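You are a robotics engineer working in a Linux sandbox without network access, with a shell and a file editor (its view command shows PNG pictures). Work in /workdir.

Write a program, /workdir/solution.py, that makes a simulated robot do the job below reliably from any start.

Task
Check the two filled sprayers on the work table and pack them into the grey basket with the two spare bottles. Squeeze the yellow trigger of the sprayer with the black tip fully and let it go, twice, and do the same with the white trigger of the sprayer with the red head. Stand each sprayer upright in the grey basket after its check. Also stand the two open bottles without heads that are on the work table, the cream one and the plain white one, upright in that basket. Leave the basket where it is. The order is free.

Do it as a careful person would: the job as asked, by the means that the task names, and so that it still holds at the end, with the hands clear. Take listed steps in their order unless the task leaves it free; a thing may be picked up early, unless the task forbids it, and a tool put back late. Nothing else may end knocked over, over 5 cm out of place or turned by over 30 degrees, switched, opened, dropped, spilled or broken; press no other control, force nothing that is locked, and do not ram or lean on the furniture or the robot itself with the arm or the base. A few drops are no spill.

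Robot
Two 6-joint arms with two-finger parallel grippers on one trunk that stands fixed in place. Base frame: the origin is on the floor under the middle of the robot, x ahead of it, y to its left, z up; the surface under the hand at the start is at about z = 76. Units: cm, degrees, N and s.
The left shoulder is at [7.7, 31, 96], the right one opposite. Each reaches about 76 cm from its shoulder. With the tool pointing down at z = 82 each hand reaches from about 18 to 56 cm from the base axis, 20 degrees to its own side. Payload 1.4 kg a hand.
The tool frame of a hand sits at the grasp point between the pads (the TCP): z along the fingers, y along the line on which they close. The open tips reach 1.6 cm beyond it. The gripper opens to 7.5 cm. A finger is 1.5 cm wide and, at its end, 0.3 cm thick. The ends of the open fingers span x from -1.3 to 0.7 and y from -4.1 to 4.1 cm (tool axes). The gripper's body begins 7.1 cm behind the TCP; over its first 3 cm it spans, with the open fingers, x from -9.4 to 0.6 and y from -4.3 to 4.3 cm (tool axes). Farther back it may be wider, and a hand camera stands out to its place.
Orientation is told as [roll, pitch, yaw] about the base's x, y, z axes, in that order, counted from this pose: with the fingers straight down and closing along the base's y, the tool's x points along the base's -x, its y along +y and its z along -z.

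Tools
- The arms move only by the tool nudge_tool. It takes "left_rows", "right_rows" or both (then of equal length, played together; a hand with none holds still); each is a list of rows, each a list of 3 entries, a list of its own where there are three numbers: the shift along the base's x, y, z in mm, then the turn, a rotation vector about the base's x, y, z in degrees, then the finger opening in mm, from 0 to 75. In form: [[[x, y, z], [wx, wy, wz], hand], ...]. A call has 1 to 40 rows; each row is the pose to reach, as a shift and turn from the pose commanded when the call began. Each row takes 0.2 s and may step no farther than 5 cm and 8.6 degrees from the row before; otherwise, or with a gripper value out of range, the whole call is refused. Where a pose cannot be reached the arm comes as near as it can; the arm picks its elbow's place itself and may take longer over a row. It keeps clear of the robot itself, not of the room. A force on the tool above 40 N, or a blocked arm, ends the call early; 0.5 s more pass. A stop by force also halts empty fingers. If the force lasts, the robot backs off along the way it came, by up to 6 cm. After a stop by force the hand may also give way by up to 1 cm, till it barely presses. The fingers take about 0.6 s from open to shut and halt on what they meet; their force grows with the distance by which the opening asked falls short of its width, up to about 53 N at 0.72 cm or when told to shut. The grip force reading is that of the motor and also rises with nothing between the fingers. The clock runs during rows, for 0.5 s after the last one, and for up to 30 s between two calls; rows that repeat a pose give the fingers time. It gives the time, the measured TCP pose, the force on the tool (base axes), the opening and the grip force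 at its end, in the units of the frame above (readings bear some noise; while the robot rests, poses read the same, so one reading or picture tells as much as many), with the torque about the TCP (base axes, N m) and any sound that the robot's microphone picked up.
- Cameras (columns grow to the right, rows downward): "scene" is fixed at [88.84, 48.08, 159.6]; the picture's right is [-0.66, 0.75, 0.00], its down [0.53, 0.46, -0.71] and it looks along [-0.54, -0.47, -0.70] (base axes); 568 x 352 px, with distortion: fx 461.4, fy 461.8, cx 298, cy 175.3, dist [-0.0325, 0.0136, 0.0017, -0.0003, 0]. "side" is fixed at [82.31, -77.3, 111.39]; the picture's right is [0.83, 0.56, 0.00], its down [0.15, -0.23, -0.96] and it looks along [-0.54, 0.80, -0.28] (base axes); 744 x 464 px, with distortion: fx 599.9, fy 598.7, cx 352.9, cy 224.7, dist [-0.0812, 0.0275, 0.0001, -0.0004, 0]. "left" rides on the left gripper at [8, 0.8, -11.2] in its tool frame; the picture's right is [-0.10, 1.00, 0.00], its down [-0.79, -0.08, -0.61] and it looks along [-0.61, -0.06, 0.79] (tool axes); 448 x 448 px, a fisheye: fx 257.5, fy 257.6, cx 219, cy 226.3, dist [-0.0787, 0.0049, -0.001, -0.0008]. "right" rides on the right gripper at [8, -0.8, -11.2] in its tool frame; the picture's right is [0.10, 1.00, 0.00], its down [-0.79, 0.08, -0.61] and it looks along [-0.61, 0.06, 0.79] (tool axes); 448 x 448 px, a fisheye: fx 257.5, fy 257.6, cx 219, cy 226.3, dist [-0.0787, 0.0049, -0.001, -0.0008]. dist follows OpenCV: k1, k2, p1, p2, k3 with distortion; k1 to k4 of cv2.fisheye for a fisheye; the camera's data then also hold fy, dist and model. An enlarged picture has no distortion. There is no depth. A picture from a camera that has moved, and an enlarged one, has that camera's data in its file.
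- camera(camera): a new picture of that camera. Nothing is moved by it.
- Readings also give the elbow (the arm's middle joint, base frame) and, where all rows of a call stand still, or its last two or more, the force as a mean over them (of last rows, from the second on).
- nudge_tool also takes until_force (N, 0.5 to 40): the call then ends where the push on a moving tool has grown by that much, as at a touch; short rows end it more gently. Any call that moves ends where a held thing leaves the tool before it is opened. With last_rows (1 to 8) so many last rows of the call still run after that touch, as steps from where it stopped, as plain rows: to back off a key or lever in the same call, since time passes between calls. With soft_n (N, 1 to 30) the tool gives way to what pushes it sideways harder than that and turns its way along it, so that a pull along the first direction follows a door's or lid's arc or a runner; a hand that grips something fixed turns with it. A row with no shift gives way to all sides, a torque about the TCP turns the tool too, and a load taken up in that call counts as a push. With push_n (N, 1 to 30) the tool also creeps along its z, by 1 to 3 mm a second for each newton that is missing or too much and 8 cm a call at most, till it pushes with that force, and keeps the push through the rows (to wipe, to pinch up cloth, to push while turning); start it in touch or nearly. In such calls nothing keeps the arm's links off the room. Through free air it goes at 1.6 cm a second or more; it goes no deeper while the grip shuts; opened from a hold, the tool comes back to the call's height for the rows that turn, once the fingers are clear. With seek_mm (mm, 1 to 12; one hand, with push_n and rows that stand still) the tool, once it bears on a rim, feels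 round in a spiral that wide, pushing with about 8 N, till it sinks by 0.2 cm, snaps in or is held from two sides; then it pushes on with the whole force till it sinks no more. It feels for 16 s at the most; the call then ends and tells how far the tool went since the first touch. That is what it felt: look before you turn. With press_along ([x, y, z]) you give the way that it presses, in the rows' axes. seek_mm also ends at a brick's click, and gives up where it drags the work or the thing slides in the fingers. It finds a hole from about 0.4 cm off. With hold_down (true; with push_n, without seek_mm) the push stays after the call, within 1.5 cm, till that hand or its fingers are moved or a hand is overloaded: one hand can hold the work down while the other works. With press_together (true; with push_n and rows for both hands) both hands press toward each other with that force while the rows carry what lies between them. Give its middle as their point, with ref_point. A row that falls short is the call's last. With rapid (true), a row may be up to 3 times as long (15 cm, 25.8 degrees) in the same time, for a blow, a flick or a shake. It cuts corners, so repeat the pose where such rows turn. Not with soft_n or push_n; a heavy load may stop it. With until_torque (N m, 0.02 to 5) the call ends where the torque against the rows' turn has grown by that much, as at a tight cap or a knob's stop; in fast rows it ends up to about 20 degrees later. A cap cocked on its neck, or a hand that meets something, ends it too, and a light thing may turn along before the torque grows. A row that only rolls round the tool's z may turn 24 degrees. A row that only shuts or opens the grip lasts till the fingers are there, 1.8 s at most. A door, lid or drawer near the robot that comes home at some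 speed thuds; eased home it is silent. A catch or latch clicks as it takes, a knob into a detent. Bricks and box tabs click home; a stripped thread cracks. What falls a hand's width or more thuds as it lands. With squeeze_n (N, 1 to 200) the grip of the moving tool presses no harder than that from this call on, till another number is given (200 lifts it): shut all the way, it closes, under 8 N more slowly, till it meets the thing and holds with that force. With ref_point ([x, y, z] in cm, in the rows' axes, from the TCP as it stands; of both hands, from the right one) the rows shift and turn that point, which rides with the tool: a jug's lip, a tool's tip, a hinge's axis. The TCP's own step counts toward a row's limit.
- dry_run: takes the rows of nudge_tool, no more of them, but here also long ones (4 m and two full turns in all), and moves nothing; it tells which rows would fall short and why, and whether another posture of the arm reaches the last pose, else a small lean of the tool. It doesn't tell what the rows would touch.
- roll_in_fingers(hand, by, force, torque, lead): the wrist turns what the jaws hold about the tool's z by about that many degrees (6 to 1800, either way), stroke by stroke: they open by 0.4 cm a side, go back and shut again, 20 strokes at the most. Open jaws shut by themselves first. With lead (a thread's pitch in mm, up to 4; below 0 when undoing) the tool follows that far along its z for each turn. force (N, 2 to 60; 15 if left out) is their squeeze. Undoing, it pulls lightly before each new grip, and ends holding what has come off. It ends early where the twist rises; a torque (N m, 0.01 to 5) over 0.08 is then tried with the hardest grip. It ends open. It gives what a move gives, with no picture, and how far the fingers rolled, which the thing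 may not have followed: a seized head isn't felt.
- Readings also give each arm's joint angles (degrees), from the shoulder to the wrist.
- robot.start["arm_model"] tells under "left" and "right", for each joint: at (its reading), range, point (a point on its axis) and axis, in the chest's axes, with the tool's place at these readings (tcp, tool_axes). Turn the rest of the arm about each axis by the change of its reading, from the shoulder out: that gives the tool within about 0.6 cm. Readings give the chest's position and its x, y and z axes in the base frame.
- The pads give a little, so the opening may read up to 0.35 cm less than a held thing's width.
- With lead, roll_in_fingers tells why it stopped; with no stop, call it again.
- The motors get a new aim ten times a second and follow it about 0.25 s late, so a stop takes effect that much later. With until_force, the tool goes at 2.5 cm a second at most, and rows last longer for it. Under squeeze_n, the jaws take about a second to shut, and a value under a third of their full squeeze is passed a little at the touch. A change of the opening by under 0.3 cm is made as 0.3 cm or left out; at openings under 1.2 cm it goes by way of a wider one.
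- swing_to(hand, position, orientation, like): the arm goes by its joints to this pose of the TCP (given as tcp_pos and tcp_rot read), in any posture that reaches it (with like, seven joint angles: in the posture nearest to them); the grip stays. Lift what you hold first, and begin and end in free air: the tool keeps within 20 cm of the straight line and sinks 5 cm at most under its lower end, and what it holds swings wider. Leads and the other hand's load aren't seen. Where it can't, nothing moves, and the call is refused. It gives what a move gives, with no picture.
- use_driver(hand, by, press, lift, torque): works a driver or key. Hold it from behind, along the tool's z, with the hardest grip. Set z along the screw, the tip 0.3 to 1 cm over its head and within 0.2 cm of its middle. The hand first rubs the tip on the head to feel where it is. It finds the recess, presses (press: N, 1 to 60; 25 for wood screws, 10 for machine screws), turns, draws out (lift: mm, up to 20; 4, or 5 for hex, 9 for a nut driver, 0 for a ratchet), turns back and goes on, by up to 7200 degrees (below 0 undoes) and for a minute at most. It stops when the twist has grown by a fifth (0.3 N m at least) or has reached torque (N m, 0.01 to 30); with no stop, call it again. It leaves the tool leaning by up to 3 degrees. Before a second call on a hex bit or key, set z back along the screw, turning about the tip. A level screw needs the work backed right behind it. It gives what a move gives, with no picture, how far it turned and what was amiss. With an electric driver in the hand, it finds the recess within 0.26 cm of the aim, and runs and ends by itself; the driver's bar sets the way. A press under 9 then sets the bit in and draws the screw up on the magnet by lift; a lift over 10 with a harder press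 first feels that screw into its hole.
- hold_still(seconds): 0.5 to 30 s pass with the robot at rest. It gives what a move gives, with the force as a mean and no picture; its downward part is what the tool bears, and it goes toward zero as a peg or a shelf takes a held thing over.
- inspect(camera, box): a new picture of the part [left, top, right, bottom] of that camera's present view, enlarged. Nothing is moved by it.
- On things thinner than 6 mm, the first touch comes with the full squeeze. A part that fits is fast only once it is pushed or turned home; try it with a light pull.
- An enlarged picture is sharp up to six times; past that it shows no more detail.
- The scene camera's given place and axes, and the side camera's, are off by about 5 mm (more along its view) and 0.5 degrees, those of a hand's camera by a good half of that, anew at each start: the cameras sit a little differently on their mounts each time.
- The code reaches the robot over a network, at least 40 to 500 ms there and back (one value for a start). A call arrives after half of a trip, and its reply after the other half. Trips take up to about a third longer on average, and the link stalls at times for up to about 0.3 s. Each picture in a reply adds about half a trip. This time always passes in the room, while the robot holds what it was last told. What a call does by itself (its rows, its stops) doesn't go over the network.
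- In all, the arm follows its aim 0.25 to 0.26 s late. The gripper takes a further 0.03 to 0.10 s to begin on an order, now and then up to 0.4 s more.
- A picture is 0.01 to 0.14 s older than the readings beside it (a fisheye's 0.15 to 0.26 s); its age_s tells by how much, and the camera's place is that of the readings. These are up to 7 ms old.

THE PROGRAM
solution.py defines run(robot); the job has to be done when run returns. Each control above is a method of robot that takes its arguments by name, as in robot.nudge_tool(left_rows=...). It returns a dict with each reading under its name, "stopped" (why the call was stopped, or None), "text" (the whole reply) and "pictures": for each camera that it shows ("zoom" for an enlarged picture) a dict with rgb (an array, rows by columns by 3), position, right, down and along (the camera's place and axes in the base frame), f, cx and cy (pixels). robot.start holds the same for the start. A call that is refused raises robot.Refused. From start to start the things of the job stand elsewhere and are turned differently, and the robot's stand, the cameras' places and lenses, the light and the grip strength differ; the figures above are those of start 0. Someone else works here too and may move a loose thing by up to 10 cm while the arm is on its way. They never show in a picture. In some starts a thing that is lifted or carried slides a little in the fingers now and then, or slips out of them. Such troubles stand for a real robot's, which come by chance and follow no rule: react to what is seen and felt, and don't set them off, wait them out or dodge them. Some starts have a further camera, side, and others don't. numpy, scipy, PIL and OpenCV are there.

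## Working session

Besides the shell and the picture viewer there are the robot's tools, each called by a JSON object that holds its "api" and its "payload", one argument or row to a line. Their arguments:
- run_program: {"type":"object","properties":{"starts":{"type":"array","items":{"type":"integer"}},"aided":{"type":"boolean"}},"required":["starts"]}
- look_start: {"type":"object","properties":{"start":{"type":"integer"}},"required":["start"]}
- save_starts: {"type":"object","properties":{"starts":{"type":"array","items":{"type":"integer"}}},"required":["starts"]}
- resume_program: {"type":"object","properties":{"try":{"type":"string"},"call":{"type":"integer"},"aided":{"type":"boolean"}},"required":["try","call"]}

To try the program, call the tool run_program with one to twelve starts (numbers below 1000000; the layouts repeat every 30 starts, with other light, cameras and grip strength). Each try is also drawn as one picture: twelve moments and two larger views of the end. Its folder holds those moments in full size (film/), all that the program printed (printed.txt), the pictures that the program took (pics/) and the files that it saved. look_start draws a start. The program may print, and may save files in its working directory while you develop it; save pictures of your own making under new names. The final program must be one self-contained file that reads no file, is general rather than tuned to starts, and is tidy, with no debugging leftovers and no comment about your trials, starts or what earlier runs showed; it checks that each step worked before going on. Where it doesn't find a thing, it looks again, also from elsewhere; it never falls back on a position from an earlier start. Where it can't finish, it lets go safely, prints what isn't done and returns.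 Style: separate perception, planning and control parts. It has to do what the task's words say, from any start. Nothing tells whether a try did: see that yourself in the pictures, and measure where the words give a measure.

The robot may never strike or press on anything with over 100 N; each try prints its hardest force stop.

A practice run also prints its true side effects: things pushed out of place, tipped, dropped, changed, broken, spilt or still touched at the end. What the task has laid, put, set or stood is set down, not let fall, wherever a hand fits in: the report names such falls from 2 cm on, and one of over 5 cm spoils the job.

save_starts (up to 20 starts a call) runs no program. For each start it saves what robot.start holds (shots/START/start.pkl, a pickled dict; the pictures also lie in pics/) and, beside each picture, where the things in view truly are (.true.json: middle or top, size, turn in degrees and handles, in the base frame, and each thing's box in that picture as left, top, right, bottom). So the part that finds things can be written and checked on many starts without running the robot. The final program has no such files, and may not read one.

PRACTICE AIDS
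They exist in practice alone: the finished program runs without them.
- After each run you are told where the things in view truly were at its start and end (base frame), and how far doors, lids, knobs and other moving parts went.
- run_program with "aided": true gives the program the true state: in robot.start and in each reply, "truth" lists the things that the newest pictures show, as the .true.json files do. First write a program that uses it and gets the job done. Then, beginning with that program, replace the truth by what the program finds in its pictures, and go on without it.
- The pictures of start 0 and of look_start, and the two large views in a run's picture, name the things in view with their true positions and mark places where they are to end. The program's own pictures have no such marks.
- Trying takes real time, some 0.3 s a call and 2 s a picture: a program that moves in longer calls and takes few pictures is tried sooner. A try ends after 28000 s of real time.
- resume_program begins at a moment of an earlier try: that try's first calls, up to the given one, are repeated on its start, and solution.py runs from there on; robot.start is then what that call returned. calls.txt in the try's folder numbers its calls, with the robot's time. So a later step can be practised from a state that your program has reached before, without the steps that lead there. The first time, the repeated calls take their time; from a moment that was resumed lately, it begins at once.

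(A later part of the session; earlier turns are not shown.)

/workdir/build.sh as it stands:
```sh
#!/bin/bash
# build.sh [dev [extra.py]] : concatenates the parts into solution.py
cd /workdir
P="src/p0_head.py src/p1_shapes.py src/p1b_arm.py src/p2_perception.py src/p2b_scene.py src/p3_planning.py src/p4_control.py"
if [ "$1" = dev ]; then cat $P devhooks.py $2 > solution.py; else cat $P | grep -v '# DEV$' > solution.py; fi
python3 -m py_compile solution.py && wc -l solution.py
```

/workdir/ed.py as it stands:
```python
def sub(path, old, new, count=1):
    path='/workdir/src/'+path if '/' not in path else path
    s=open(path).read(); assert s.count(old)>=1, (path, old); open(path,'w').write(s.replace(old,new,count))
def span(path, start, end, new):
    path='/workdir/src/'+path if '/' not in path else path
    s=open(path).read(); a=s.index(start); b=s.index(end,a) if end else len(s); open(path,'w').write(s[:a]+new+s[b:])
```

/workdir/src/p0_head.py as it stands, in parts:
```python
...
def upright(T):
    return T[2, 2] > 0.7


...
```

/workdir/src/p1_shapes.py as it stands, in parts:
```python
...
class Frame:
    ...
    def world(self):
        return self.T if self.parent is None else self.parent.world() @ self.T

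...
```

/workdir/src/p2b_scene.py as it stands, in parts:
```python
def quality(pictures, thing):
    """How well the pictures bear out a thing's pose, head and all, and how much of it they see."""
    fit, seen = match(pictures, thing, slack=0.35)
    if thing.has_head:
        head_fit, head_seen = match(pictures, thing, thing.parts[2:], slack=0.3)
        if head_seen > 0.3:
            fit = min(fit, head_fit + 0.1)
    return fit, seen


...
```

```bash
cd /workdir && cat src/p4_control.py; cat devhooks.py e22.py
```

```text
# ---------------------------------------------------------------------------
# Control
# ---------------------------------------------------------------------------

SQUEEZES = 2
ROUNDS = 10    # how often the work is taken up anew
STEPS = 12    # the most steps in a round
SQUEEZED_WIDTH = 4.7   # across the collar and a trigger that is fully in


class Setback(Exception):
    """A step did not work out; the message tells how."""


class Slip(Setback):
    """What the fingers held gave way."""


class Driver:
    """Moves the arms and takes pictures, and keeps the scene up to date with both."""

    def __init__(self, robot, scene):
        self.robot, self.scene = robot, scene
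        self.opening = {name: FULL_WIDTH for name in HANDS}
        self.clicks = 0

    def play(self, arm, tools, openings=None, **options):
        """Send true tool poses as rows, counted from where the tool has got to."""
        if openings is None:
            openings = [self.opening[arm.name]] * len(tools)
        self.opening[arm.name] = openings[-1]
        now = arm.reading.T
        rows = [[(10 * (aim - now)[:3, 3]).tolist(), np.degrees(turn_between(now, aim)).tolist(),
                 float(10 * opening)] for aim, opening in zip(arm.readings_for(np.array(tools)), openings)]
        try:
            reply = self.robot.nudge_tool(**{arm.name + "_rows": rows}, **options)
        except self.robot.Refused as refusal:
            raise Setback(f"a move of the {arm.name} arm was refused: {refusal}") from refusal
        self.scene.note(reply)
        self.clicks += "click" in str(reply.get("heard"))
        DEV["calls"] += 1; arm.sag = getattr(arm, "sag", 0) + (now[:3, 3] + np.array(rows[-1][0]) / 10 - arm.reading.T[:3, 3])  # DEV
        self.last = reply  # DEV
        odd = [k + ": " + str(v) for k, v in reply.items() if "reach" in k or "sound" in k or "heard" in k]  # DEV
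        if odd: print("   !!", odd)  # DEV
        if reply["stopped"]:
            kind = Slip if "left the tool" in reply["stopped"] else Setback
            raise kind(f"the {arm.name} arm {reply['stopped']}")

    def follow(self, arm, path, step):
        """Go along straight lines through the poses of path, by about step a row, easing in and out."""
        for goal in path:
            pieces = int(separation(arm.tool(), goal) / (22 * step)) + 1
            for end in between(arm.tool()[None], goal[None], np.arange(1, pieces + 1) / pieces)[0]:
                count = min(int(np.pi / 2 * separation(arm.tool(), end) / step) + 2, 39)
                shares = 0.5 - 0.5 * np.cos(np.pi * np.arange(1, count + 1) / count)
                self.play(arm, [*between(arm.tool()[None], end[None], shares)[0], end])
                if separation(arm.tool(), end) > 5.0:
                    raise Setback(f"the {arm.name} arm did not get where it was sent")

    def settle(self, arm, goal, tolerance):
        """Work the tool onto goal against the friction and sag of the joints."""
        trace = []  # DEV
        for _ in range(7):
            tool = arm.tool()
            aligned = np.degrees(np.linalg.norm(turn_between(tool, goal))) < 1.5
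            trace.append(f"{np.linalg.norm((tool - goal)[:3, 3]):.2f}" + "r" * (not aligned))  # DEV
            if aligned and np.linalg.norm((tool - goal)[:3, 3]) < tolerance:
                break
            self.follow(arm, [pose(tool[:3, :3], goal[:3, 3]) if aligned else goal], 1.0)
        print("   settle", *trace, "sag", np.round(arm.sag, 1))  # DEV

    def travel(self, arm, goal, short=0.0):
        """Go to goal by a clear way, or as far along it as leaves the distance short to go."""
        load = None if arm.load is None else load_balls(arm.load, arm.load.T)
        path = route(Space(self.scene, arm, self.scene.layout()), arm.tool(), goal, load)
        if path is None:
            raise Setback(f"there is no clear way for the {arm.name} arm")
        path = cut_short([arm.tool(), *path], short)
        if path:
            self.follow(arm, path, 1.6 if arm.load else 2.1)

    def rest(self, arm):
        if separation(arm.tool(), rest_pose(arm)) > 3.0:
            self.travel(arm, rest_pose(arm))

    def grip(self, arm, opening, force=200):
        self.play(arm, [arm.tool()] * 4, [opening] * 4, squeeze_n=force)

    def shoot(self, names):
        shots = {}
        for name in names:
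            reply = self.robot.camera(camera=name)
            shots[name] = reply["pictures"][name]
            self.truth = reply.get("truth"); DEV["calls"] += 1  # DEV
        dev_log(self, shots)  # DEV
        return self.scene.develop(shots)

    def look(self, arm, around=False, touched=None):
        """Update the scene from the hand's camera and, if around, from the fixed ones too."""
        fixed = [name for name in self.scene.cameras if name not in HANDS]
        pictures = self.shoot([arm.name] + (fixed if around else []))
        self.scene.update(pictures, touched)
        dev_draw(self, pictures)  # DEV
        return pictures


class Job:
    def __init__(self, robot):
        self.scene = Scene(robot.start)
        self.driver = Driver(robot, self.scene)
        self.origin = None   # where the bottle that was last picked up stood

    def rise(self):
        """Bring the hands from where they start to their resting poses."""
        for arm in self.scene.arms.values():
            above = pose(tool_axes(16, 0), np.r_[arm.tool()[:2, 3], 104.0])
            self.driver.follow(arm, [above, rest_pose(arm)], 2.1)

    def survey(self):
        """Look with all cameras, and from further places for as long as something is missing."""
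        scene, driver = self.scene, self.driver
        scene.survey(driver.shoot(scene.cameras))
        for arm in scene.arms.values():
            for viewpoint in viewpoints(arm):
                if len(scene.known()) < len(scene.things):
                    print("LOOK elsewhere", arm.name)  # DEV
                    driver.travel(arm, viewpoint)
                    scene.survey(driver.shoot(scene.cameras))
            driver.rest(arm)

    def approach(self, arm, bottle, grip, stops, tolerance):
        """Bring the open hand to grip, a pose in the bottle's frame, looking at each of the stops."""
        driver = self.driver
        driver.rest(self.scene.other(arm))
        expected = bottle.T
        driver.focus = self.scene.things.index(bottle)  # DEV

        def look(around):
            pictures = driver.look(arm, around)
            if not bottle.found or separation(bottle.T, expected) > 2.5:
                raise Setback(f"the {bottle.name} is not where it was")
            return pictures

        for short in (12.0, 0.0):
            driver.travel(arm, backed(bottle.T @ grip, stops[0]), short)
            pictures = look(True)
        for stop in stops[1:] + (0, 0, 0):
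            if quality(pictures[:1], bottle)[0] < 0.3:
                raise Setback(f"the hand's camera does not make out the {bottle.name}")
            goal = backed(bottle.T @ grip, stop)
            if np.linalg.norm((arm.tool() - goal)[:3, 3]) < 1.5 * tolerance:
                return
            driver.settle(arm, goal, tolerance)
            pictures = look(False)
        if np.linalg.norm((arm.tool() - bottle.T @ grip)[:3, 3]) > 3 * tolerance:
            raise Setback(f"the hand does not line up with the {bottle.name}")

    def back_off(self, arm, distance=STANDOFF, rise=0.0):
        self.driver.follow(arm, [raised(backed(arm.tool(), distance), rise)], 1.0)

    def stroke(self, arm, sprayer, entry, openings):
        """Move the fingers gently while the hand keeps the one behind the collar where it is."""
        travel = np.clip((6.3 - np.r_[openings[1:], openings[-1]]) / 2, 0, 0.8)
        try:
            self.driver.play(arm, [shifted(entry, -way * sprayer.T[:3, 0]) for way in travel],
                             openings, squeeze_n=35)
        except Slip:   # a trigger that yields feels like a load that leaves
            self.driver.grip(arm, openings[-1], 35)

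    def squeeze(self, arm, sprayer):
        """One full squeeze of the trigger, and its release."""
        driver, entry, clicks = self.driver, arm.tool(), self.driver.clicks
        self.stroke(arm, sprayer, entry, [6.8, 6.4, 6.0, 5.6, 5.2, 4.8, 4.4, 4.0, 3.6, 3.6])
        print("   stroke", arm.width, driver.last[arm.name + "_finger_force"])  # DEV
        driver.grip(arm, 3.6)
        sprayer.show_trigger(TRIGGER_TRAVEL)
        angle = trigger_angle(driver.look(arm, touched=sprayer)[0], sprayer)
        sprayer.show_trigger(0)
        print("   squeezed", arm.width, angle, driver.last[arm.name + "_finger_force"], driver.clicks - clicks)  # DEV
        signs = [driver.clicks > clicks, abs(arm.width - SQUEEZED_WIDTH) < 0.2, angle >= TRIGGER_TRAVEL - 2]
        full = sum(signs) >= 2
        sprayer.squeezes += full
        self.stroke(arm, sprayer, entry, [4.4, 4.8, 5.2, 5.6, 6.0, 6.4, 6.8, 7.2, 7.5, 7.5, 7.5])
        angle = trigger_angle(driver.look(arm, True, sprayer)[0], sprayer)
        print("   released", arm.width, angle)  # DEV
        if not full:
            raise Setback(f"the trigger of the {sprayer.name} did not go all the way in")
        if angle > 4:
            raise Setback(f"the trigger of the {sprayer.name} has not come back")

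    def check(self, sprayer):
        """Squeeze the trigger twice, or else turn the sprayer so that a hand can get at it."""
        score, arm, grip = plan_squeeze(self.scene, sprayer)
        if score < 1.0:
            move = plan_turn(self.scene, sprayer, lambda space, at: squeeze_options(space, at).max(1))
            if move is not None and move.score > max(score, 0) + TIGHT:
                return self.shift(move)
        if score < 0:
            raise Setback(f"there is no room to squeeze the {sprayer.name}")
        print("CHECK", sprayer.name, arm.name, round(score, 1))  # DEV
        self.approach(arm, sprayer, grip, (4.0, 1.8), 0.15)
        while sprayer.squeezes < SQUEEZES:
            self.driver.settle(arm, sprayer.T @ grip, 0.25)
            self.squeeze(arm, sprayer)
        self.driver.settle(arm, sprayer.T @ grip, 0.3)
        self.back_off(arm, 3.5)

    def pick(self, move):
        arm, bottle, driver = move.arm, move.bottle, self.driver
        print("PICK", bottle.name, arm.name, round(move.score, 1), "pitch", round(tilt_of(move.grip)), np.round(move.grip[:3, 3], 1))  # DEV
        bottle.T = move.start
        self.approach(arm, bottle, move.grip, (STANDOFF,), 0.3)
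        driver.grip(arm, 0.0, 45 if bottle.has_head else 20)
        print("   gripped", arm.width, driver.last[arm.name + "_finger_force"])  # DEV
        if not 1.0 < arm.width < 4.3:
            raise Setback(f"the fingers did not close on the {bottle.name}")
        self.origin = transform(bottle.T, 4 * UP)
        hover = raised(arm.tool(), HOVER if upright(bottle.T) else SWING_UP)
        arm.take(bottle)
        driver.follow(arm, [hover], 0.6)
        driver.settle(arm, hover, 0.7)
        self.look_at_load(arm)

    def look_at_load(self, arm):
        pictures = self.driver.look(arm, True)
        print("   load", arm.width, np.round(inverse(arm.load.T)[:3, 3], 2), round(tilt_of(arm.load.T)), "z", round(arm.load.position()[2], 2), "q", np.round(quality(pictures[:1], arm.load), 2))  # DEV
        if arm.width < 0.8:
            raise Slip(f"the {arm.load.name} is no longer in the hand")

    def set_down(self, arm, target):
        """Lower the load onto target, let go of it and see that it stands."""
        driver, bottle = self.driver, arm.load

        def tool_for(height):
            return raised(target, height) @ inverse(bottle.T)

        driver.follow(arm, [tool_for(1.0)], 1.2)
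        driver.settle(arm, tool_for(1.0), 0.3)
        for _ in range(6):
            height = bottle.position()[2] - target[2, 3]
            driver.follow(arm, [tool_for(min(height, 0.4) - 0.8)], 0.5)
            print("   lower", round(height, 2), "->", round(bottle.position()[2] - target[2, 3], 2), np.round(arm.sag, 1))  # DEV
            if height < 0.5 and bottle.position()[2] - target[2, 3] > height - 0.2:
                break
        self.look_at_load(arm)
        if bottle.position()[2] > target[2, 3] + 1.2:
            raise Setback(f"the {bottle.name} does not come down")
        driver.play(arm, [arm.tool()] * 6, np.linspace(arm.width + 0.3, FULL_WIDTH, 6))
        arm.leave(target[2, 3])
        self.back_off(arm, rise=1.0)
        pictures = driver.look(arm, True, bottle)
        if not bottle.found or quality(pictures, bottle)[0] < 0.25:
            raise Setback(f"the {bottle.name} does not stand where it was set down")

    def stand(self, arm, target):
        """Carry the load to a target on the table and set it down there."""
        self.driver.travel(arm, raised(target, HOVER) @ inverse(arm.load.T))
        self.look_at_load(arm)
        self.set_down(arm, target)

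    def shift(self, move):
        """Stand a bottle anew close to where it is."""
        self.pick(move)
        self.stand(move.arm, move.target)

    def pack(self, move):
        arm, scene = move.arm, self.scene
        self.pick(move)
        target = move.target
        for _ in range(4):
            target = plan_place(scene, arm, target)
            if target is None:
                raise Setback(f"the {move.bottle.name} cannot be brought into the basket")
            above = raised(target, OVER_RIM) @ inverse(arm.load.T)
            if separation(arm.tool(), above) < 2.5:
                break
            self.driver.travel(arm, above)
            self.look_at_load(arm)
        print("PLACE", np.round(transform(inverse(scene.basket.T), target[:3, 3]), 1))  # DEV
        self.driver.settle(arm, above, 0.3)
        self.set_down(arm, target)

    def step(self):
        """Do the next thing that is due. False if there is none."""
        scene = self.scene
        waiting = [bottle for bottle in scene.bottles if bottle.found and bottle not in scene.packed()]
        if not waiting or not scene.basket.found:
            return False
        for move in (plan_raise(scene, bottle) for bottle in waiting if not upright(bottle.T)):
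            print("RAISE", move.bottle.name, move.arm.name, round(move.score, 1), np.round(move.target[:2, 3]))  # DEV
            if move.score > 0:
                self.shift(move)
                return True
        plan = plan_packing(scene, [bottle for bottle in waiting if upright(bottle.T)])
        if not plan:
            raise Setback("nothing more can be reached")
        move = plan[0]
        if move.bottle.has_head and move.bottle.squeezes < SQUEEZES:
            self.check(move.bottle)
        elif move.start is None:
            turning = plan_turn(scene, move.bottle, lambda _, at: grip_margins(
                Space(scene, move.arm, scene.layout(), move.bottle), move.bottle, at[None],
                move.grip[None], HOVER)[0])
            if turning is None or turning.score < 0:
                raise Setback(f"the {move.bottle.name} cannot be turned for packing")
            self.shift(turning)
        else:
            self.pack(move)
        return True

    def put_back(self, arm):
        """Stand the load where it was taken from, or close by."""
        space = Space(self.scene, arm, self.scene.layout())
        self.stand(arm, plan_standing(space, arm.load, self.origin, inverse(arm.load.T))[1])

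    def clear_hands(self):
        """Put down what is held, let go of everything and bring both hands to rest."""
        for arm in self.scene.arms.values():
            if arm.load is not None:
                self.driver.play(arm, [arm.tool()] * 3)
                if arm.width < 0.8:
                    arm.leave(TABLE_Z)
                else:
                    self.put_back(arm)
            if arm.width < FULL_WIDTH - 0.3:
                self.driver.grip(arm, FULL_WIDTH)
            if Space(self.scene, arm, self.scene.layout()).margins(arm.tool()[None])[0] < 0.5:
                self.back_off(arm)
            self.driver.rest(arm)

    def undone(self):
        scene = self.scene
        return ([f"the {thing.name} was not found" for thing in scene.things if not thing.found]
                + [f"the {sprayer.name} is not checked" for sprayer in scene.sprayers
                   if sprayer.squeezes < SQUEEZES]
                + [f"the {bottle.name} is not in the basket" for bottle in scene.bottles
                   if bottle not in scene.packed()])

    def take_up(self):
        """Start afresh with clear hands and do what is due. True if there was nothing to do."""
        self.clear_hands()
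        self.survey()
        steps = 0
        while steps < STEPS and self.step():
            steps += 1
        return steps == 0

    def work(self):
        attempt(self.rise)
        if not any(attempt(self.take_up) for _ in range(ROUNDS)):
            attempt(self.clear_hands)


def attempt(action):
    """The result of action, or None if it met a setback."""
    try:
        return action()
    except Setback as setback:
        print(f"Setback: {setback}.")
        return None


def run(robot):
    job = Job(robot)
    job.work()
    print("Not done: " + "; ".join(job.undone()) + "." if job.undone() else "The job is done.")


import pickle, time
DEV = dict(n=0, log=[], calls=0)
def dev_state(sc):
    return dict(things=[(t.T.copy(), next((n for n, a in sc.arms.items() if t.parent is a.hand), None), t.found, getattr(t, 'packed', 0), t.pivot.copy(), getattr(t, 'angle', 0)) for t in sc.things],
                arms={n: (a.reading.T.copy(), a.hand.T.copy(), a.width, list(a.sightings), a.offsets, a.covariance, a.remainder) for n, a in sc.arms.items()},
                cams={n: (c.T.copy(), c.wood, 0) for n, c in sc.cameras.items()})
def dev_log(driver, shots, focus=None):
    DEV['driver'] = driver
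    if not DEV['n']:
        pickle.dump(dict(driver.robot.start), open('start.pkl', 'wb'))
    pickle.dump(dict(state=dev_state(driver.scene), shots=shots, truth=driver.truth, focus=getattr(driver, 'focus', None)), open(f"look{DEV['n'] + 1:03d}.pkl", 'wb'))
def dev_draw(driver, pictures):
    sc = driver.scene
    DEV['n'] += 1
    ims = []
    for p in pictures:
        k = 1.5 if p.camera.fisheye else 672 / p.rgb.shape[0]
        im = cv2.resize(np.ascontiguousarray(p.rgb[..., ::-1]), None, fx=k, fy=k, interpolation=cv2.INTER_CUBIC)
        for t in sc.known():
            o = Outline(t.parts, t.world(), p.camera, 0.5)
            if len(o.points):
                for u in p.camera.project(o.points):
                    cv2.circle(im, tuple(np.round((u + .5) * k - .5).astype(int).tolist()), 1, (0, 255, 0), -1)
        ims.append(im[:672])
    cv2.imwrite(f"look{DEV['n']:03d}.jpg", np.hstack(ims), [1, 80])
    out = []
    for t in driver.truth or []:
        if t['name'].endswith('trigger') and t['now'] > 0.5: out.append(f"{t['name'][:3]}-trig {t['now']}")
    for th in sc.known():
        c = [t for t in driver.truth or [] if t['name'] == ('basket' if th is sc.basket else 'spray bottle')]
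        if not c: continue
        mid = transform(th.world(), (0, 0, 5.3 if th is sc.basket else 7.7))
        b = min(c, key=lambda t: np.linalg.norm(mid - t['centre']))
        e = mid - b['centre']
        if (np.linalg.norm(e) > 0.55 or th.parent or b['tilt'] > 1) and np.linalg.norm(e) < 5: out.append(f"{th.name[-8:]}{np.round(e, 1).tolist()}" + (f" tilt {tilt_of(th.world()):.0f}/{b['tilt']}" if b['tilt'] or th.parent else ''))
    print(f"  look{DEV['n']:03d} c{DEV['calls']}", ' '.join(out))
import builtins
def print(*a, **k):
    with open('dev.txt', 'a') as f: builtins.print(*a, file=f, **k)
    if a and str(a[0]).startswith(('Setback', 'Not done', 'The job')): builtins.print(*a, **k)


# practice only: the hand pushes one bottle over right after the first survey
import zlib
class Stop(Exception): pass
def push_over(self):
    rng = np.random.default_rng(zlib.crc32(self.driver.robot.start["pictures"]["scene"]["rgb"].tobytes()))
    sc, d = self.scene, self.driver
    kind = rng.random() < SHARE
    opts = [(b, a, arm) for b in sc.bottles if b.has_head == kind for a in range(0, 360, 15) for arm in sc.arms.values()]
    for i in rng.permutation(len(opts)):
        b, a, arm = opts[i]
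        space = Space(sc, arm, sc.layout(), b)
        u = np.array([np.cos(np.radians(a)), np.sin(np.radians(a)), 0]); foot = b.position()
        pts = np.array([foot + u * k + 4.5 * UP for k in range(4, 27, 3)])
        if min(t.distance(pts, T).min() for t, T in space.layout.items()) < 5 or pts[2, 0] < 34 or pts[2, 1] < -39 or pts[-1, 1] > 49: continue
        R = tool_axes(35, arm.bearing(foot))
        tools = np.array([pose(R, foot + u * k + UP * (17.5 if kind else 13.5)) for k in (-10, -3, 4, 12)])
        if space.margins(tools).min() > 0.5 and Space(sc, arm, sc.layout()).margins(tools[:1])[0] > 0: break
    else:
        raise Stop()
    builtins.print("TIP", b.name, arm.name, a)
    d.travel(arm, tools[0]); d.grip(arm, 0.0)
    try: d.follow(arm, tools[3:], 0.9)
    except Setback as e: builtins.print(e)
    d.follow(arm, [raised(arm.tool(), 8)], 1.5)
_shift = Job.shift
def shift(self, move):
    lying = not upright(move.start)
    _shift(self, move)
    if lying and STOP: raise Stop()
Job.shift = shift
def no_pack(self, move): raise Stop()
def run(robot):
    job = Job(robot)
    if STOP: Job.pack = Job.check = no_pack
    try:
        job.rise(); job.survey(); push_over(job)
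        job.rise = lambda: None
        job.work()
    except Stop: return
    builtins.print(job.undone())
SHARE = 0.7
STOP = True
```

```bash
cd /workdir && sed -n 305,335p src/p2_perception.py; cat t12.py t14.py; cat sm.py; cat dev.py
```

```text
    plausible = 0.15 + like[:, :-4] * (1.3 - 0.6 * like[:, 4:])
    score = (np.minimum(here, 0.2 + 0.1 * here) * (here >= before) * (here >= after) * plausible
             * np.exp(-0.5 * (steps[2:-2] / (0.7 * reach)) ** 2))
    best = (np.arange(len(points)), score.argmax(1))
    bend = np.minimum(before[best] - 2 * here[best] + after[best], -1e-6)
    offsets = steps[2:-2][best[1]] + np.clip(0.5 * (before[best] - after[best]) / bend, -0.5, 0.5)
    weights = (np.clip((here[best] - 0.015) / 0.08, 0, 1) * np.minimum(plausible[best], 1)
               * (score[best] > 0))
    return offsets, weights, np.einsum("ni,nij->nj", outward, slopes)


def adjust(measure, spreads, reaches, expected=None):
    """Move the frames in spreads until the measured edge offsets vanish, as far as is likely.

    measure(reach) yields (thing, camera, points, offsets, weights, slopes).
    expected gives the likeliest pose of frames that have already been moved from it.
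    """
    frames = list(spreads)
    sigma = block_diag(*spreads.values())
    moved = np.linalg.pinv(sigma) @ np.concatenate(
        [frame.step_from((expected or {}).get(frame, frame.T)) for frame in frames])
    for reach in reaches:
        rows, offsets, weights = [], [], []
        for thing, camera, points, offset, weight, slopes in measure(reach):
            block = np.zeros((len(points), len(sigma)))
            for k, frame in enumerate(frames):
                sign = (frame in thing.chain()) - (frame in camera.chain())
                if sign:
                    T = frame.world()
                    lever = np.cross(points - transform(T, frame.pivot), slopes)
                    block[:, 6 * k:6 * k + 6] = sign * np.c_[slopes @ T[:3, :3], lever @ T[:3, :3]]
from dev import *
d,n=sys.argv[1],int(sys.argv[2])
sc,L=restore(d,n); t0=time.time()
P=sc.develop(L['shots']); sc.survey(P); print(time.time()-t0)
for b in sc.bottles:
    if b.found and not upright(b.T):
        print(b.name,transform(b.T,(0,0,7.75)),b.T[:3,0]); t0=time.time(); m=plan_raise(sc,b); print(m.score,m.arm.name,180-tilt_of(m.grip),m.target[:3,3],time.time()-t0)
print([(t['centre'],t['tilt']) for t in L['truth'] if t['name']=='spray bottle'])
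sheet([draw(p.rgb,p.camera,sc) for p in P],4,'v/a.jpg',(600,450))
from dev import *
import io,contextlib
ims=[]
for s in sys.argv[1:]:
    sc,L=restore('runs/029_start'+s,2); P=sc.develop(L['shots']); b=sc.sprayers[1]; b.found=False; sc.sketch(P)
    for V in ([p for p in P if p.camera.hand is None],P):
        b.T=L['state']['things'][2][0]; b.found=False
        sc.detect(V,b,-1)
        print(transform(b.T,(0,0,7.75)),transform(b.T,(4.9,0,20.3)),[t['centre'] for t in L['truth'] if t['name']=='spray bottle' and t['tilt'] or t['name'].startswith('black') and 'nozzle' in t['name']],
          [np.round(match([p],b,b.parts[2:],slack=.3),2) for p in P])
    for p in P:
        if p.camera is sc.cameras['right']: continue
        u=p.camera.project(transform(b.T,(0,0,13))); k=4; im=draw(p.rgb,p.camera,sc,k); im=cv2.copyMakeBorder(im,400,400,400,400,0)
        x,y=np.clip(u*k,-100,p.size*k+100).astype(int)+400; ims.append(im[y-240:y+240,x-280:x+280])
sheet(ims,3,'v/a.jpg')
# condensed log: plan steps, setbacks and outliers only
import sys,re,glob
import numpy as np
for d in sys.argv[1:]:
    print('==',d); line=''
    for l in open(d+'/dev.txt'):
        l=l.rstrip(); t=l.strip()
        if l.startswith(('PICK','CHECK')):
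            if line: print(line)
            w=l.replace('sprayer with the ','').replace(' open bottle','').replace(' head','').replace(' tip','').split()
            line=' '.join(w[:4])+(f' p{180-int(w[5])}'+('n' if '1.5' in l.split('[')[1] else '') if l[0]=='P' else '')
        elif l.startswith(('Setback','Not done','The job','LOOK','RAISE')):
            if line: print(line)
            line=''; print(l[:200])
        elif t.startswith('gripped'): line+=' g'+t.split()[1]
        elif t.startswith('squeezed'): line+=' sq'+'/'.join(t.split()[1:])
        elif t.startswith('released') and float(t.split()[2])>2: line+=' rel'+t.split()[2]
        elif t.startswith('!!') and 'click' not in t: line+=' '+t[:90]
        elif t.startswith('settle'):
            v=[float(x.rstrip('r')) for x in t.split('sag')[0].split()[1:]]
            if len(v)==7 and v[-1]>0.3: line+=f' unsettled{v[-1]}'
        elif t.startswith('agree'):
            v=np.array(t.split('[')[1].rstrip(']').split(),float)
            if line and (np.linalg.norm(v[:3])>0.9 or np.linalg.norm(v[3:])>2): line+=f' JUMP{np.linalg.norm(v[:3]):.1f}/{np.linalg.norm(v[3:]):.1f}({t.split()[2]})'
        elif t.startswith('look'):
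            for m in re.finditer(r'(\S+ ?\S*)\[([^\]]*)\](?: tilt (\d+)/(\d+))?',t.split(' ',2)[2] if t.count(' ')>1 else ''):
                e=np.linalg.norm(np.array(m[2].split(','),float))
                if e>0.95 or m[3] and (abs(int(m[3])-int(m[4]))>3 or int(m[4])>6): line+=f' {t[4:7]}:{m[1].split()[-1]} e{e:.1f}'+(f' t{m[3]}/{m[4]}' if m[3] else '')
    if line: print(line)
import pickle,sys,time,glob
for f in sorted(glob.glob('/workdir/src/p*.py'),key=lambda f:f.replace('_','0')): exec(compile(open(f).read(),f,'exec'))
np.set_printoptions(precision=2,suppress=True,linewidth=170)
def draw(pic_rgb,camera,scene,k=2):
    im=cv2.resize(pic_rgb[...,::-1],None,fx=k,fy=k,interpolation=cv2.INTER_CUBIC)
    for t in scene.known():
        o=Outline(t.parts,t.world(),camera,0.5)
        for u in camera.project(o.points):
            cv2.circle(im,tuple(np.round((u+.5)*k-.5).astype(int).tolist()),1,(0,255,0),-1)
    return im
def true_poses(truth):
    B=[t for t in truth if t['name']=='spray bottle' and t['centre'][2]>70]; K=[t for t in truth if t['name']=='basket']
    return B,K
def errors(scene,truth):
    B,K=true_poses(truth); out=[]
    for t in scene.things:
        if not t.found: out.append('MISSING'); continue
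        p=t.position(); c=K if t is scene.basket else B
        if not c: out.append('?'); continue
        b=min(c,key=lambda b:np.hypot(*(p[:2]-b['centre'][:2])))
        e=p[:2]-b['centre'][:2]; a=np.degrees(heading_of(t.world()))-b['yaw']
        out.append(f'{e[0]:.1f},{e[1]:.1f}'+(f',{(a+90)%180-90:.0f}°' if t is scene.basket else f',{a%360-180:.0f}°' if t.has_head else ''))
    return ' | '.join(out)
def restore(run,n):
    s=pickle.load(open(f'{run}/start.pkl','rb')); L=pickle.load(open(f'{run}/look{n:03d}.pkl','rb')); st=L['state']
    sc=Scene(s)
    for k,(r,h,w,*m) in st['arms'].items():
        a=sc.arms[k]; a.reading.T,a.hand.T,a.width=r,h,w
        if m: a.sightings,a.offsets,a.covariance,a.remainder=m
    for k,(T,w,aimed) in st['cams'].items(): c=sc.cameras[k]; c.T,c.wood,c.aimed=T,w,aimed
    for t,(T,par,found,packed,pivot,angle) in zip(sc.things,st['things']):
        t.T,t.found,t.packed,t.pivot=T,found,packed,pivot; t.seen_before=found or T[0,3]>1
        if par: t.parent=sc.arms[par].hand; sc.arms[par].load=t
        if angle: t.show_trigger(angle)
    return sc,L
def sheet(ims,cols,path,size=None):
    if size: ims=[cv2.resize(i,size,interpolation=cv2.INTER_AREA) for i in ims]
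    ims=list(ims)+[ims[0]*0]*(-len(ims)%cols)
    cv2.imwrite(path,np.vstack([np.hstack(ims[i:i+cols]) for i in range(0,len(ims),cols)]))
```

```bash
cd /workdir && python3 - <<'E'
from ed import *
sub('src/p2_perception.py',"    if thing.has_head:\n        head_fit","    if thing.has_head and upright(thing.world()):\n        head_fit")
E
export OMP_NUM_THREADS=1
for s in 40021 40024 40025 40026; do echo == $s; python3 t12.py runs/029_start$s 2 2>&1 | tail -14; done
```

```text
== 40021
 0.62/1.9 0.73/1.7 -0.34/2.0   detect sprayer with the black tip [24.8 34.8 76. ] -0.09 2.0 
 0.93/1.7 0.83/1.7
   detect sprayer with the black tip [45.5 37.3 80. ] 0.82 1.84 LYING
 0.67/3.7 0.71/3.0 0.51/3.7   detect sprayer with the black tip [45.4 37.3 80. ] 0.49 3.72 LYING
 0.87/3.2 0.81/2.8
 0.67/3.7 0.71/3.0 0.51/3.7   detect sprayer with the black tip [45.4 37.3 80. ] 0.49 3.72 LYING
 0.87/3.2 0.81/2.8
   agree l 0.65 step [-0.1 -0.  -0.   0.1  0.3  0. ]
   agree r 0.76 step [ 0.  -0.   0.1  0.  -0.   0.1]
7.319518089294434
sprayer with the black tip [51.46 32.59 80.71] [ 0.21  0.12 -0.97]
-2.92635020683799 left 88.0 [48.51 34.87 76.  ] 0.4432237148284912
[([51.3, 32.7, 80.6], 85), ([37.0, -22.0, 83.7], 0), ([52.0, -21.0, 83.7], 0), ([66.8, 34.4, 83.7], 0)]
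== 40024
 0.66/1.9 0.78/1.7 -0.22/1.8   detect sprayer with the black tip [38.7 32.3 76. ] -0.16 1.93 
 0.95/2.0 0.86/1.7
   detect sprayer with the black tip [36.4 29.1 80. ] 0.22 1.65 LYING
   detect sprayer with the black tip [36.4 29.1 80. ] 0.22 1.65 LYING
 0.71/4.0 0.79/2.9 0.91/3.8 0.86/3.1
   detect sprayer with the black tip [36.5 29.2 80. ] 0.26 3.22 LYING
   detect sprayer with the black tip [36.5 29.2 80. ] 0.26 3.22 LYING
 0.71/4.0 0.79/2.9 0.91/3.8 0.86/3.1
   agree l 0.83 step [ 0.  -0.  -0.1 -0.3 -0.1 -0.3]
   agree r 0.81 step [-0.1  0.   0.1  0.  -0.   0.1]
19.431607484817505
[([39.9, 35.9, 80.6], 85), ([32.0, -27.0, 83.7], 0), ([44.6, -29.4, 83.7], 0), ([59.3, 26.9, 83.7], 0)]
== 40025
 0.78/1.6 0.77/1.9 -0.25/1.0   detect sprayer with the black tip [23.8  8.9 76. ] 0.01 0.87 
 0.93/1.5 0.91/1.0
   detect sprayer with the black tip [34.8 25.8 80. ] -0.09 1.0 LYING
   detect sprayer with the black tip [34.8 25.8 80. ] -0.09 1.0 LYING
 0.73/3.6 0.81/2.9 0.90/2.6 0.83/3.0
   detect sprayer with the black tip [34.9 25.8 80. ] 0.29 2.32 LYING
   detect sprayer with the black tip [34.9 25.8 80. ] 0.29 2.32 LYING
 0.72/3.6 0.81/2.9 0.90/2.6 0.83/3.0
   agree l 0.68 step [-0.1 -0.   0.1 -0.1  0.1 -0.2]
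   agree r 0.83 step [-0.  -0.  -0.   0.  -0.   0.1]
18.05082368850708
[([36.2, 33.9, 80.6], 85), ([32.0, -32.0, 83.7], 0), ([45.2, -29.9, 83.7], 0), ([50.4, 33.7, 83.7], 0)]
== 40026
 0.71/1.4 0.78/1.9 -0.18/2.0   detect sprayer with the black tip [36.1 33.  76. ] 0.01 2.0 
 0.89/2.0 0.98/0.7
   detect sprayer with the black tip [33.1 30.3 80. ] 0.29 1.82 LYING
   detect sprayer with the black tip [33.1 30.3 80. ] 0.29 1.82 LYING
 0.69/3.4 0.81/3.1 0.88/3.9 0.85/2.5
   detect sprayer with the black tip [33.  30.3 80. ] 0.19 3.61 LYING
   detect sprayer with the black tip [33.  30.3 80. ] 0.19 3.61 LYING
 0.70/3.4 0.81/3.1 0.88/3.9 0.85/2.5
   agree l 0.79 step [ 0.1  0.  -0.1 -0.2 -0.  -0.1]
   agree r 0.77 step [-0.1  0.   0.1 -0.1  0.1  0. ]
18.501827001571655
[([38.8, 35.9, 80.6], 85), ([32.0, -27.0, 83.7], 0), ([55.1, -30.9, 83.7], 0), ([55.2, 32.4, 83.7], 0)]Traceback (most recent call last):
  File "<stdin>", line 2, in <module>
  File "/workdir/ed.py", line 3, in sub
    s=open(path).read(); assert s.count(old)>=1, (path, old); open(path,'w').write(s.replace(old,new,count))
                                ^^^^^^^^^^^^^^^
AssertionError: ('src/p2_perception.py', '    if thing.has_head:\n        head_fit')
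```

```bash
cd /workdir && python3 - <<'E'
from ed import *
sub('src/p2b_scene.py',"    if thing.has_head:\n        head_fit","    if thing.has_head and upright(thing.world()):\n        head_fit")
E
export OMP_NUM_THREADS=1
for s in 40024 40025 40026; do echo == $s; python3 t12.py runs/029_start$s 2 2>&1 | tail -14; done
```

```text
== 40024
 0.66/1.9 0.78/1.7 -0.22/1.8   detect sprayer with the black tip [38.7 32.3 76. ] -0.16 1.93 
 0.95/2.0 0.86/1.7
   detect sprayer with the black tip [36.4 29.1 80. ] 0.66 1.65 LYING
 0.71/4.0 0.79/2.9 0.64/3.2 0.91/3.8 0.86/3.1
 0.71/4.0 0.79/2.9 0.64/3.2 0.91/3.8 0.86/3.1
   agree l 0.78 step [ 0.   0.1 -0.  -0.1 -0.1 -0.3]
   agree r 0.78 step [-0.1  0.   0.  -0.  -0.   0. ]
4.59859299659729
sprayer with the black tip [39.82 36.08 80.71] [-0.83  0.44 -0.34]
0.8896938743554521 left 81.99999999999999 [38.17 32.73 76.  ] 0.5932345390319824
[([39.9, 35.9, 80.6], 85), ([32.0, -27.0, 83.7], 0), ([44.6, -29.4, 83.7], 0), ([59.3, 26.9, 83.7], 0)]
== 40025
 0.78/1.6 0.77/1.9 -0.25/1.0   detect sprayer with the black tip [23.8  8.9 76. ] 0.01 0.87 
 0.93/1.5 0.91/1.0
   detect sprayer with the black tip [34.8 25.8 80. ] 0.58 1.0 LYING
 0.72/3.6 0.81/2.9 0.71/2.3 0.90/2.6 0.83/3.0
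 0.72/3.6 0.81/2.9 0.71/2.3 0.90/2.6 0.84/3.0
   agree l 0.69 step [-0.1 -0.   0.1 -0.1  0.1 -0.1]
   agree r 0.84 step [-0. -0. -0.  0. -0.  0.]
4.292426586151123
sprayer with the black tip [36.21 33.38 80.71] [-0.61  0.19 -0.77]
0.9082211207771562 left 81.99999999999999 [35.55 29.7  76.  ] 0.596226692199707
[([36.2, 33.9, 80.6], 85), ([32.0, -32.0, 83.7], 0), ([45.2, -29.9, 83.7], 0), ([50.4, 33.7, 83.7], 0)]
== 40026
 0.71/1.4 0.78/1.9 -0.18/2.0   detect sprayer with the black tip [36.1 33.  76. ] 0.01 2.0 
 0.89/2.0 0.98/0.7
   detect sprayer with the black tip [33.1 30.3 80. ] 0.7 1.82 LYING
 0.70/3.3 0.81/3.1 0.62/3.6 0.88/3.9 0.85/2.5
 0.70/3.4 0.81/3.1 0.61/3.6 0.88/3.9 0.85/2.5
   agree l 0.75 step [ 0.1 -0.  -0.  -0.2  0.  -0.2]
   agree r 0.70 step [-0.  -0.1  0.  -0.   0.  -0.1]
4.586549520492554
sprayer with the black tip [38.67 35.33 80.71] [-0.18  0.33 -0.93]
1.3222541920739606 left 81.99999999999999 [35.89 32.85 76.  ] 0.593733549118042
[([38.8, 35.9, 80.6], 85), ([32.0, -27.0, 83.7], 0), ([55.1, -30.9, 83.7], 0), ([55.2, 32.4, 83.7], 0)]
```

```bash
cd /workdir && ./build.sh dev e22.py
```

```text
1980 solution.py
```

{"api": "run_program", "payload": {
  "starts": [40024,40025,40026],
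  "aided": true
}}

```text
start 40024: the program ran to its end; ended at 182 s after 103 calls; force stops 0; side effects: none; picture: runs/030_start40024/film.png
truly, at the start (base frame, cm): black-tipped spray head trigger middle [32.0, 30.4, 92.4], turned to -0.0 degrees (shut 0.0, open 20.0); spray bottle middle [32.0, 27.0, 83.7], turned -90.0 degrees; grey basket top [45.9, -1.1, 76.3], turned -19.0 degrees; red spray head trigger middle [32.0, -30.5, 92.4], turned to -0.0 degrees (shut 0.0, open 20.0); spray bottle middle [32.0, -27.0, 83.7], turned 90.0 degrees; spray bottle middle [44.6, -29.4, 83.7], turned -95.0 degrees; spray bottle middle [59.3, 26.9, 83.7], turned -160.0 degrees; black-tipped spray head middle [32.0, 27.4, 86.8], turned -90.0 degrees; red spray head middle [32.0, -27.4, 86.8], turned 90.0 degrees; black-tipped spray head nozzle middle [32.0, 31.9, 96.3], turned to 90.0 degrees (shut 0.0, open 90.0); red spray head nozzle middle [32.0, -31.9, 96.3], turned to 90.0 degrees (shut 0.0, open 90.0); basket middle [45.9, -1.1, 81.3], turned -19.0 degrees
truly, at the end (base frame, cm): black-tipped spray head trigger middle [32.0, 30.4, 92.4], turned to -0.0 degrees (shut 0.0, open 20.0); spray bottle middle [32.0, 27.0, 83.7], turned -90.0 degrees; grey basket top [45.9, -1.1, 76.3], turned -19.0 degrees; red spray head trigger middle [34.9, -41.0, 92.4], turned to -0.0 degrees (shut 0.0, open 20.0); spray bottle middle [35.8, -37.7, 83.7], turned 76.0 degrees; spray bottle middle [44.6, -29.4, 83.7], turned -95.0 degrees; spray bottle middle [59.3, 26.9, 83.7], turned -160.0 degrees; red spray head middle [35.7, -38.1, 86.8], turned 76.0 degrees; red spray head nozzle middle [34.6, -42.4, 96.3], turned to 90.0 degrees (shut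 0.0, open 90.0); black-tipped spray head nozzle middle [32.0, 31.9, 96.3], turned to 90.0 degrees (shut 0.0, open 90.0); black-tipped spray head middle [32.0, 27.4, 86.8], turned -90.0 degrees; basket middle [45.9, -1.1, 81.3], turned -19.0 degrees
truly, parts that move: black-tipped spray head trigger turns from 0 (shut) to 20 (open) degrees: -0 at the start, -0 to -0 on the way, -0 at the end; red spray head trigger turns from 0 (shut) to 20 (open) degrees: -0 at the start, -0 to -0 on the way, -0 at the end; black-tipped spray head nozzle turns from 0 (shut) to 90 (open) degrees: 90 at the start, 90 to 90 on the way, 90 at the end; red spray head nozzle turns from 0 (shut) to 90 (open) degrees: 90 at the start, 90 to 90 on the way, 90 at the end
TIP sprayer with the red head right 285
Setback: the sprayer with the red head is not where it was.
Setback: the sprayer with the red head is not where it was.
Setback: the sprayer with the red head is not where it was.
Setback: the sprayer with the red head is not where it was.

start 40025: the program ran to its end; ended at 42 s after 19 calls; force stops 0; side effects: bottle tipped; picture: runs/030_start40025/film.png
truly, at the start (base frame, cm): black-tipped spray head trigger middle [32.0, 25.4, 92.4], turned to -0.0 degrees (shut 0.0, open 20.0); spray bottle middle [32.0, 22.0, 83.7], turned -90.0 degrees; grey basket top [44.2, -4.3, 76.3], turned -80.0 degrees; red spray head trigger middle [32.0, -35.5, 92.4], turned to -0.0 degrees (shut 0.0, open 20.0); spray bottle middle [32.0, -32.0, 83.7], turned 90.0 degrees; spray bottle middle [45.2, -29.9, 83.7], turned 89.0 degrees; spray bottle middle [50.4, 33.7, 83.7], turned -91.0 degrees; red spray head middle [32.0, -32.4, 86.8], turned 90.0 degrees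; black-tipped spray head middle [32.0, 22.4, 86.8], turned -90.0 degrees; black-tipped spray head nozzle middle [32.0, 26.9, 96.3], turned to 90.0 degrees (shut 0.0, open 90.0); red spray head nozzle middle [32.0, -36.9, 96.3], turned to 90.0 degrees (shut 0.0, open 90.0); basket middle [44.2, -4.3, 81.3], turned -80.0 degrees
truly, at the end (base frame, cm): black-tipped spray head trigger middle [41.2, 40.3, 78.8], turned to -0.0 degrees (shut 0.0, open 20.0); spray bottle middle [38.4, 31.6, 80.6], turned -38.0 degrees; grey basket top [44.2, -4.3, 76.3], turned -80.0 degrees; red spray head trigger middle [32.0, -35.5, 92.4], turned to -0.0 degrees (shut 0.0, open 20.0); spray bottle middle [32.0, -32.0, 83.7], turned 90.0 degrees; spray bottle middle [45.2, -29.9, 83.7], turned 89.0 degrees; spray bottle middle [50.4, 33.7, 83.7], turned -91.0 degrees; red spray head nozzle middle [32.0, -36.9, 96.3], turned to 90.0 degrees (shut 0.0, open 90.0); red spray head middle [32.0, -32.4, 86.8], turned 90.0 degrees; black-tipped spray head middle [39.8, 34.3, 80.6], turned -38.0 degrees; black-tipped spray head nozzle middle [42.5, 44.2, 78.1], turned to 90.0 degrees (shut 0.0, open 90.0); basket middle [44.2, -4.3, 81.3], turned -80.0 degrees
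truly, parts that move: black-tipped spray head trigger turns from 0 (shut) to 20 (open) degrees: -0 at the start, -0 to -0 on the way, -0 at the end; red spray head trigger turns from 0 (shut) to 20 (open) degrees: -0 at the start, -0 to -0 on the way, -0 at the end; black-tipped spray head nozzle turns from 0 (shut) to 90 (open) degrees: 90 at the start, 90 to 90 on the way, 90 at the end; red spray head nozzle turns from 0 (shut) to 90 (open) degrees: 90 at the start, 90 to 90 on the way, 90 at the end
TIP sprayer with the black tip left 60

start 40026: the program ran to its end; ended at 101 s after 54 calls; force stops 0; side effects: none; picture: runs/030_start40026/film.png
truly, at the start (base frame, cm): black-tipped spray head trigger middle [32.0, 30.4, 92.4], turned to -0.0 degrees (shut 0.0, open 20.0); spray bottle middle [32.0, 27.0, 83.7], turned -90.0 degrees; grey basket top [50.6, 2.9, 76.3], turned 1.0 degrees; red spray head trigger middle [32.0, -30.5, 92.4], turned to -0.0 degrees (shut 0.0, open 20.0); spray bottle middle [32.0, -27.0, 83.7], turned 90.0 degrees; spray bottle middle [55.1, -30.9, 83.7], turned 92.0 degrees; spray bottle middle [55.2, 32.4, 83.7], turned 91.0 degrees; red spray head middle [32.0, -27.4, 86.8], turned 90.0 degrees; black-tipped spray head middle [32.0, 27.4, 86.8], turned -90.0 degrees; red spray head nozzle middle [32.0, -31.9, 96.3], turned to 90.0 degrees (shut 0.0, open 90.0); black-tipped spray head nozzle middle [32.0, 31.9, 96.3], turned to 90.0 degrees (shut 0.0, open 90.0); basket middle [50.6, 2.9, 81.3], turned 1.0 degrees
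truly, at the end (base frame, cm): black-tipped spray head trigger middle [40.3, 35.9, 92.4], turned to -0.0 degrees (shut 0.0, open 20.0); spray bottle middle [41.6, 32.7, 83.7], turned -68.0 degrees; grey basket top [50.6, 2.9, 76.3], turned 1.0 degrees; red spray head trigger middle [32.0, -30.5, 92.4], turned to -0.0 degrees (shut 0.0, open 20.0); spray bottle middle [32.0, -27.0, 83.7], turned 90.0 degrees; spray bottle middle [55.1, -30.9, 83.7], turned 92.0 degrees; spray bottle middle [55.2, 32.4, 83.7], turned 91.0 degrees; black-tipped spray head middle [41.4, 33.1, 86.8], turned -68.0 degrees; black-tipped spray head nozzle middle [39.7, 37.2, 96.3], turned to 90.0 degrees (shut 0.0, open 90.0); red spray head nozzle middle [32.0, -31.9, 96.3], turned to 90.0 degrees (shut 0.0, open 90.0); red spray head middle [32.0, -27.4, 86.8], turned 90.0 degrees; basket middle [50.6, 2.9, 81.3], turned 1.0 degrees; sponge middle [55.0, 60.0, 77.6]
truly, parts that move: black-tipped spray head trigger turns from 0 (shut) to 20 (open) degrees: -0 at the start, -0 to -0 on the way, -0 at the end; red spray head trigger turns from 0 (shut) to 20 (open) degrees: -0 at the start, -0 to -0 on the way, -0 at the end; red spray head nozzle turns from 0 (shut) to 90 (open) degrees: 90 at the start, 90 to 90 on the way, 90 at the end; black-tipped spray head nozzle turns from 0 (shut) to 90 (open) degrees: 90 at the start, 90 to 90 on the way, 90 at the end
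TIP sprayer with the black tip left 60
```

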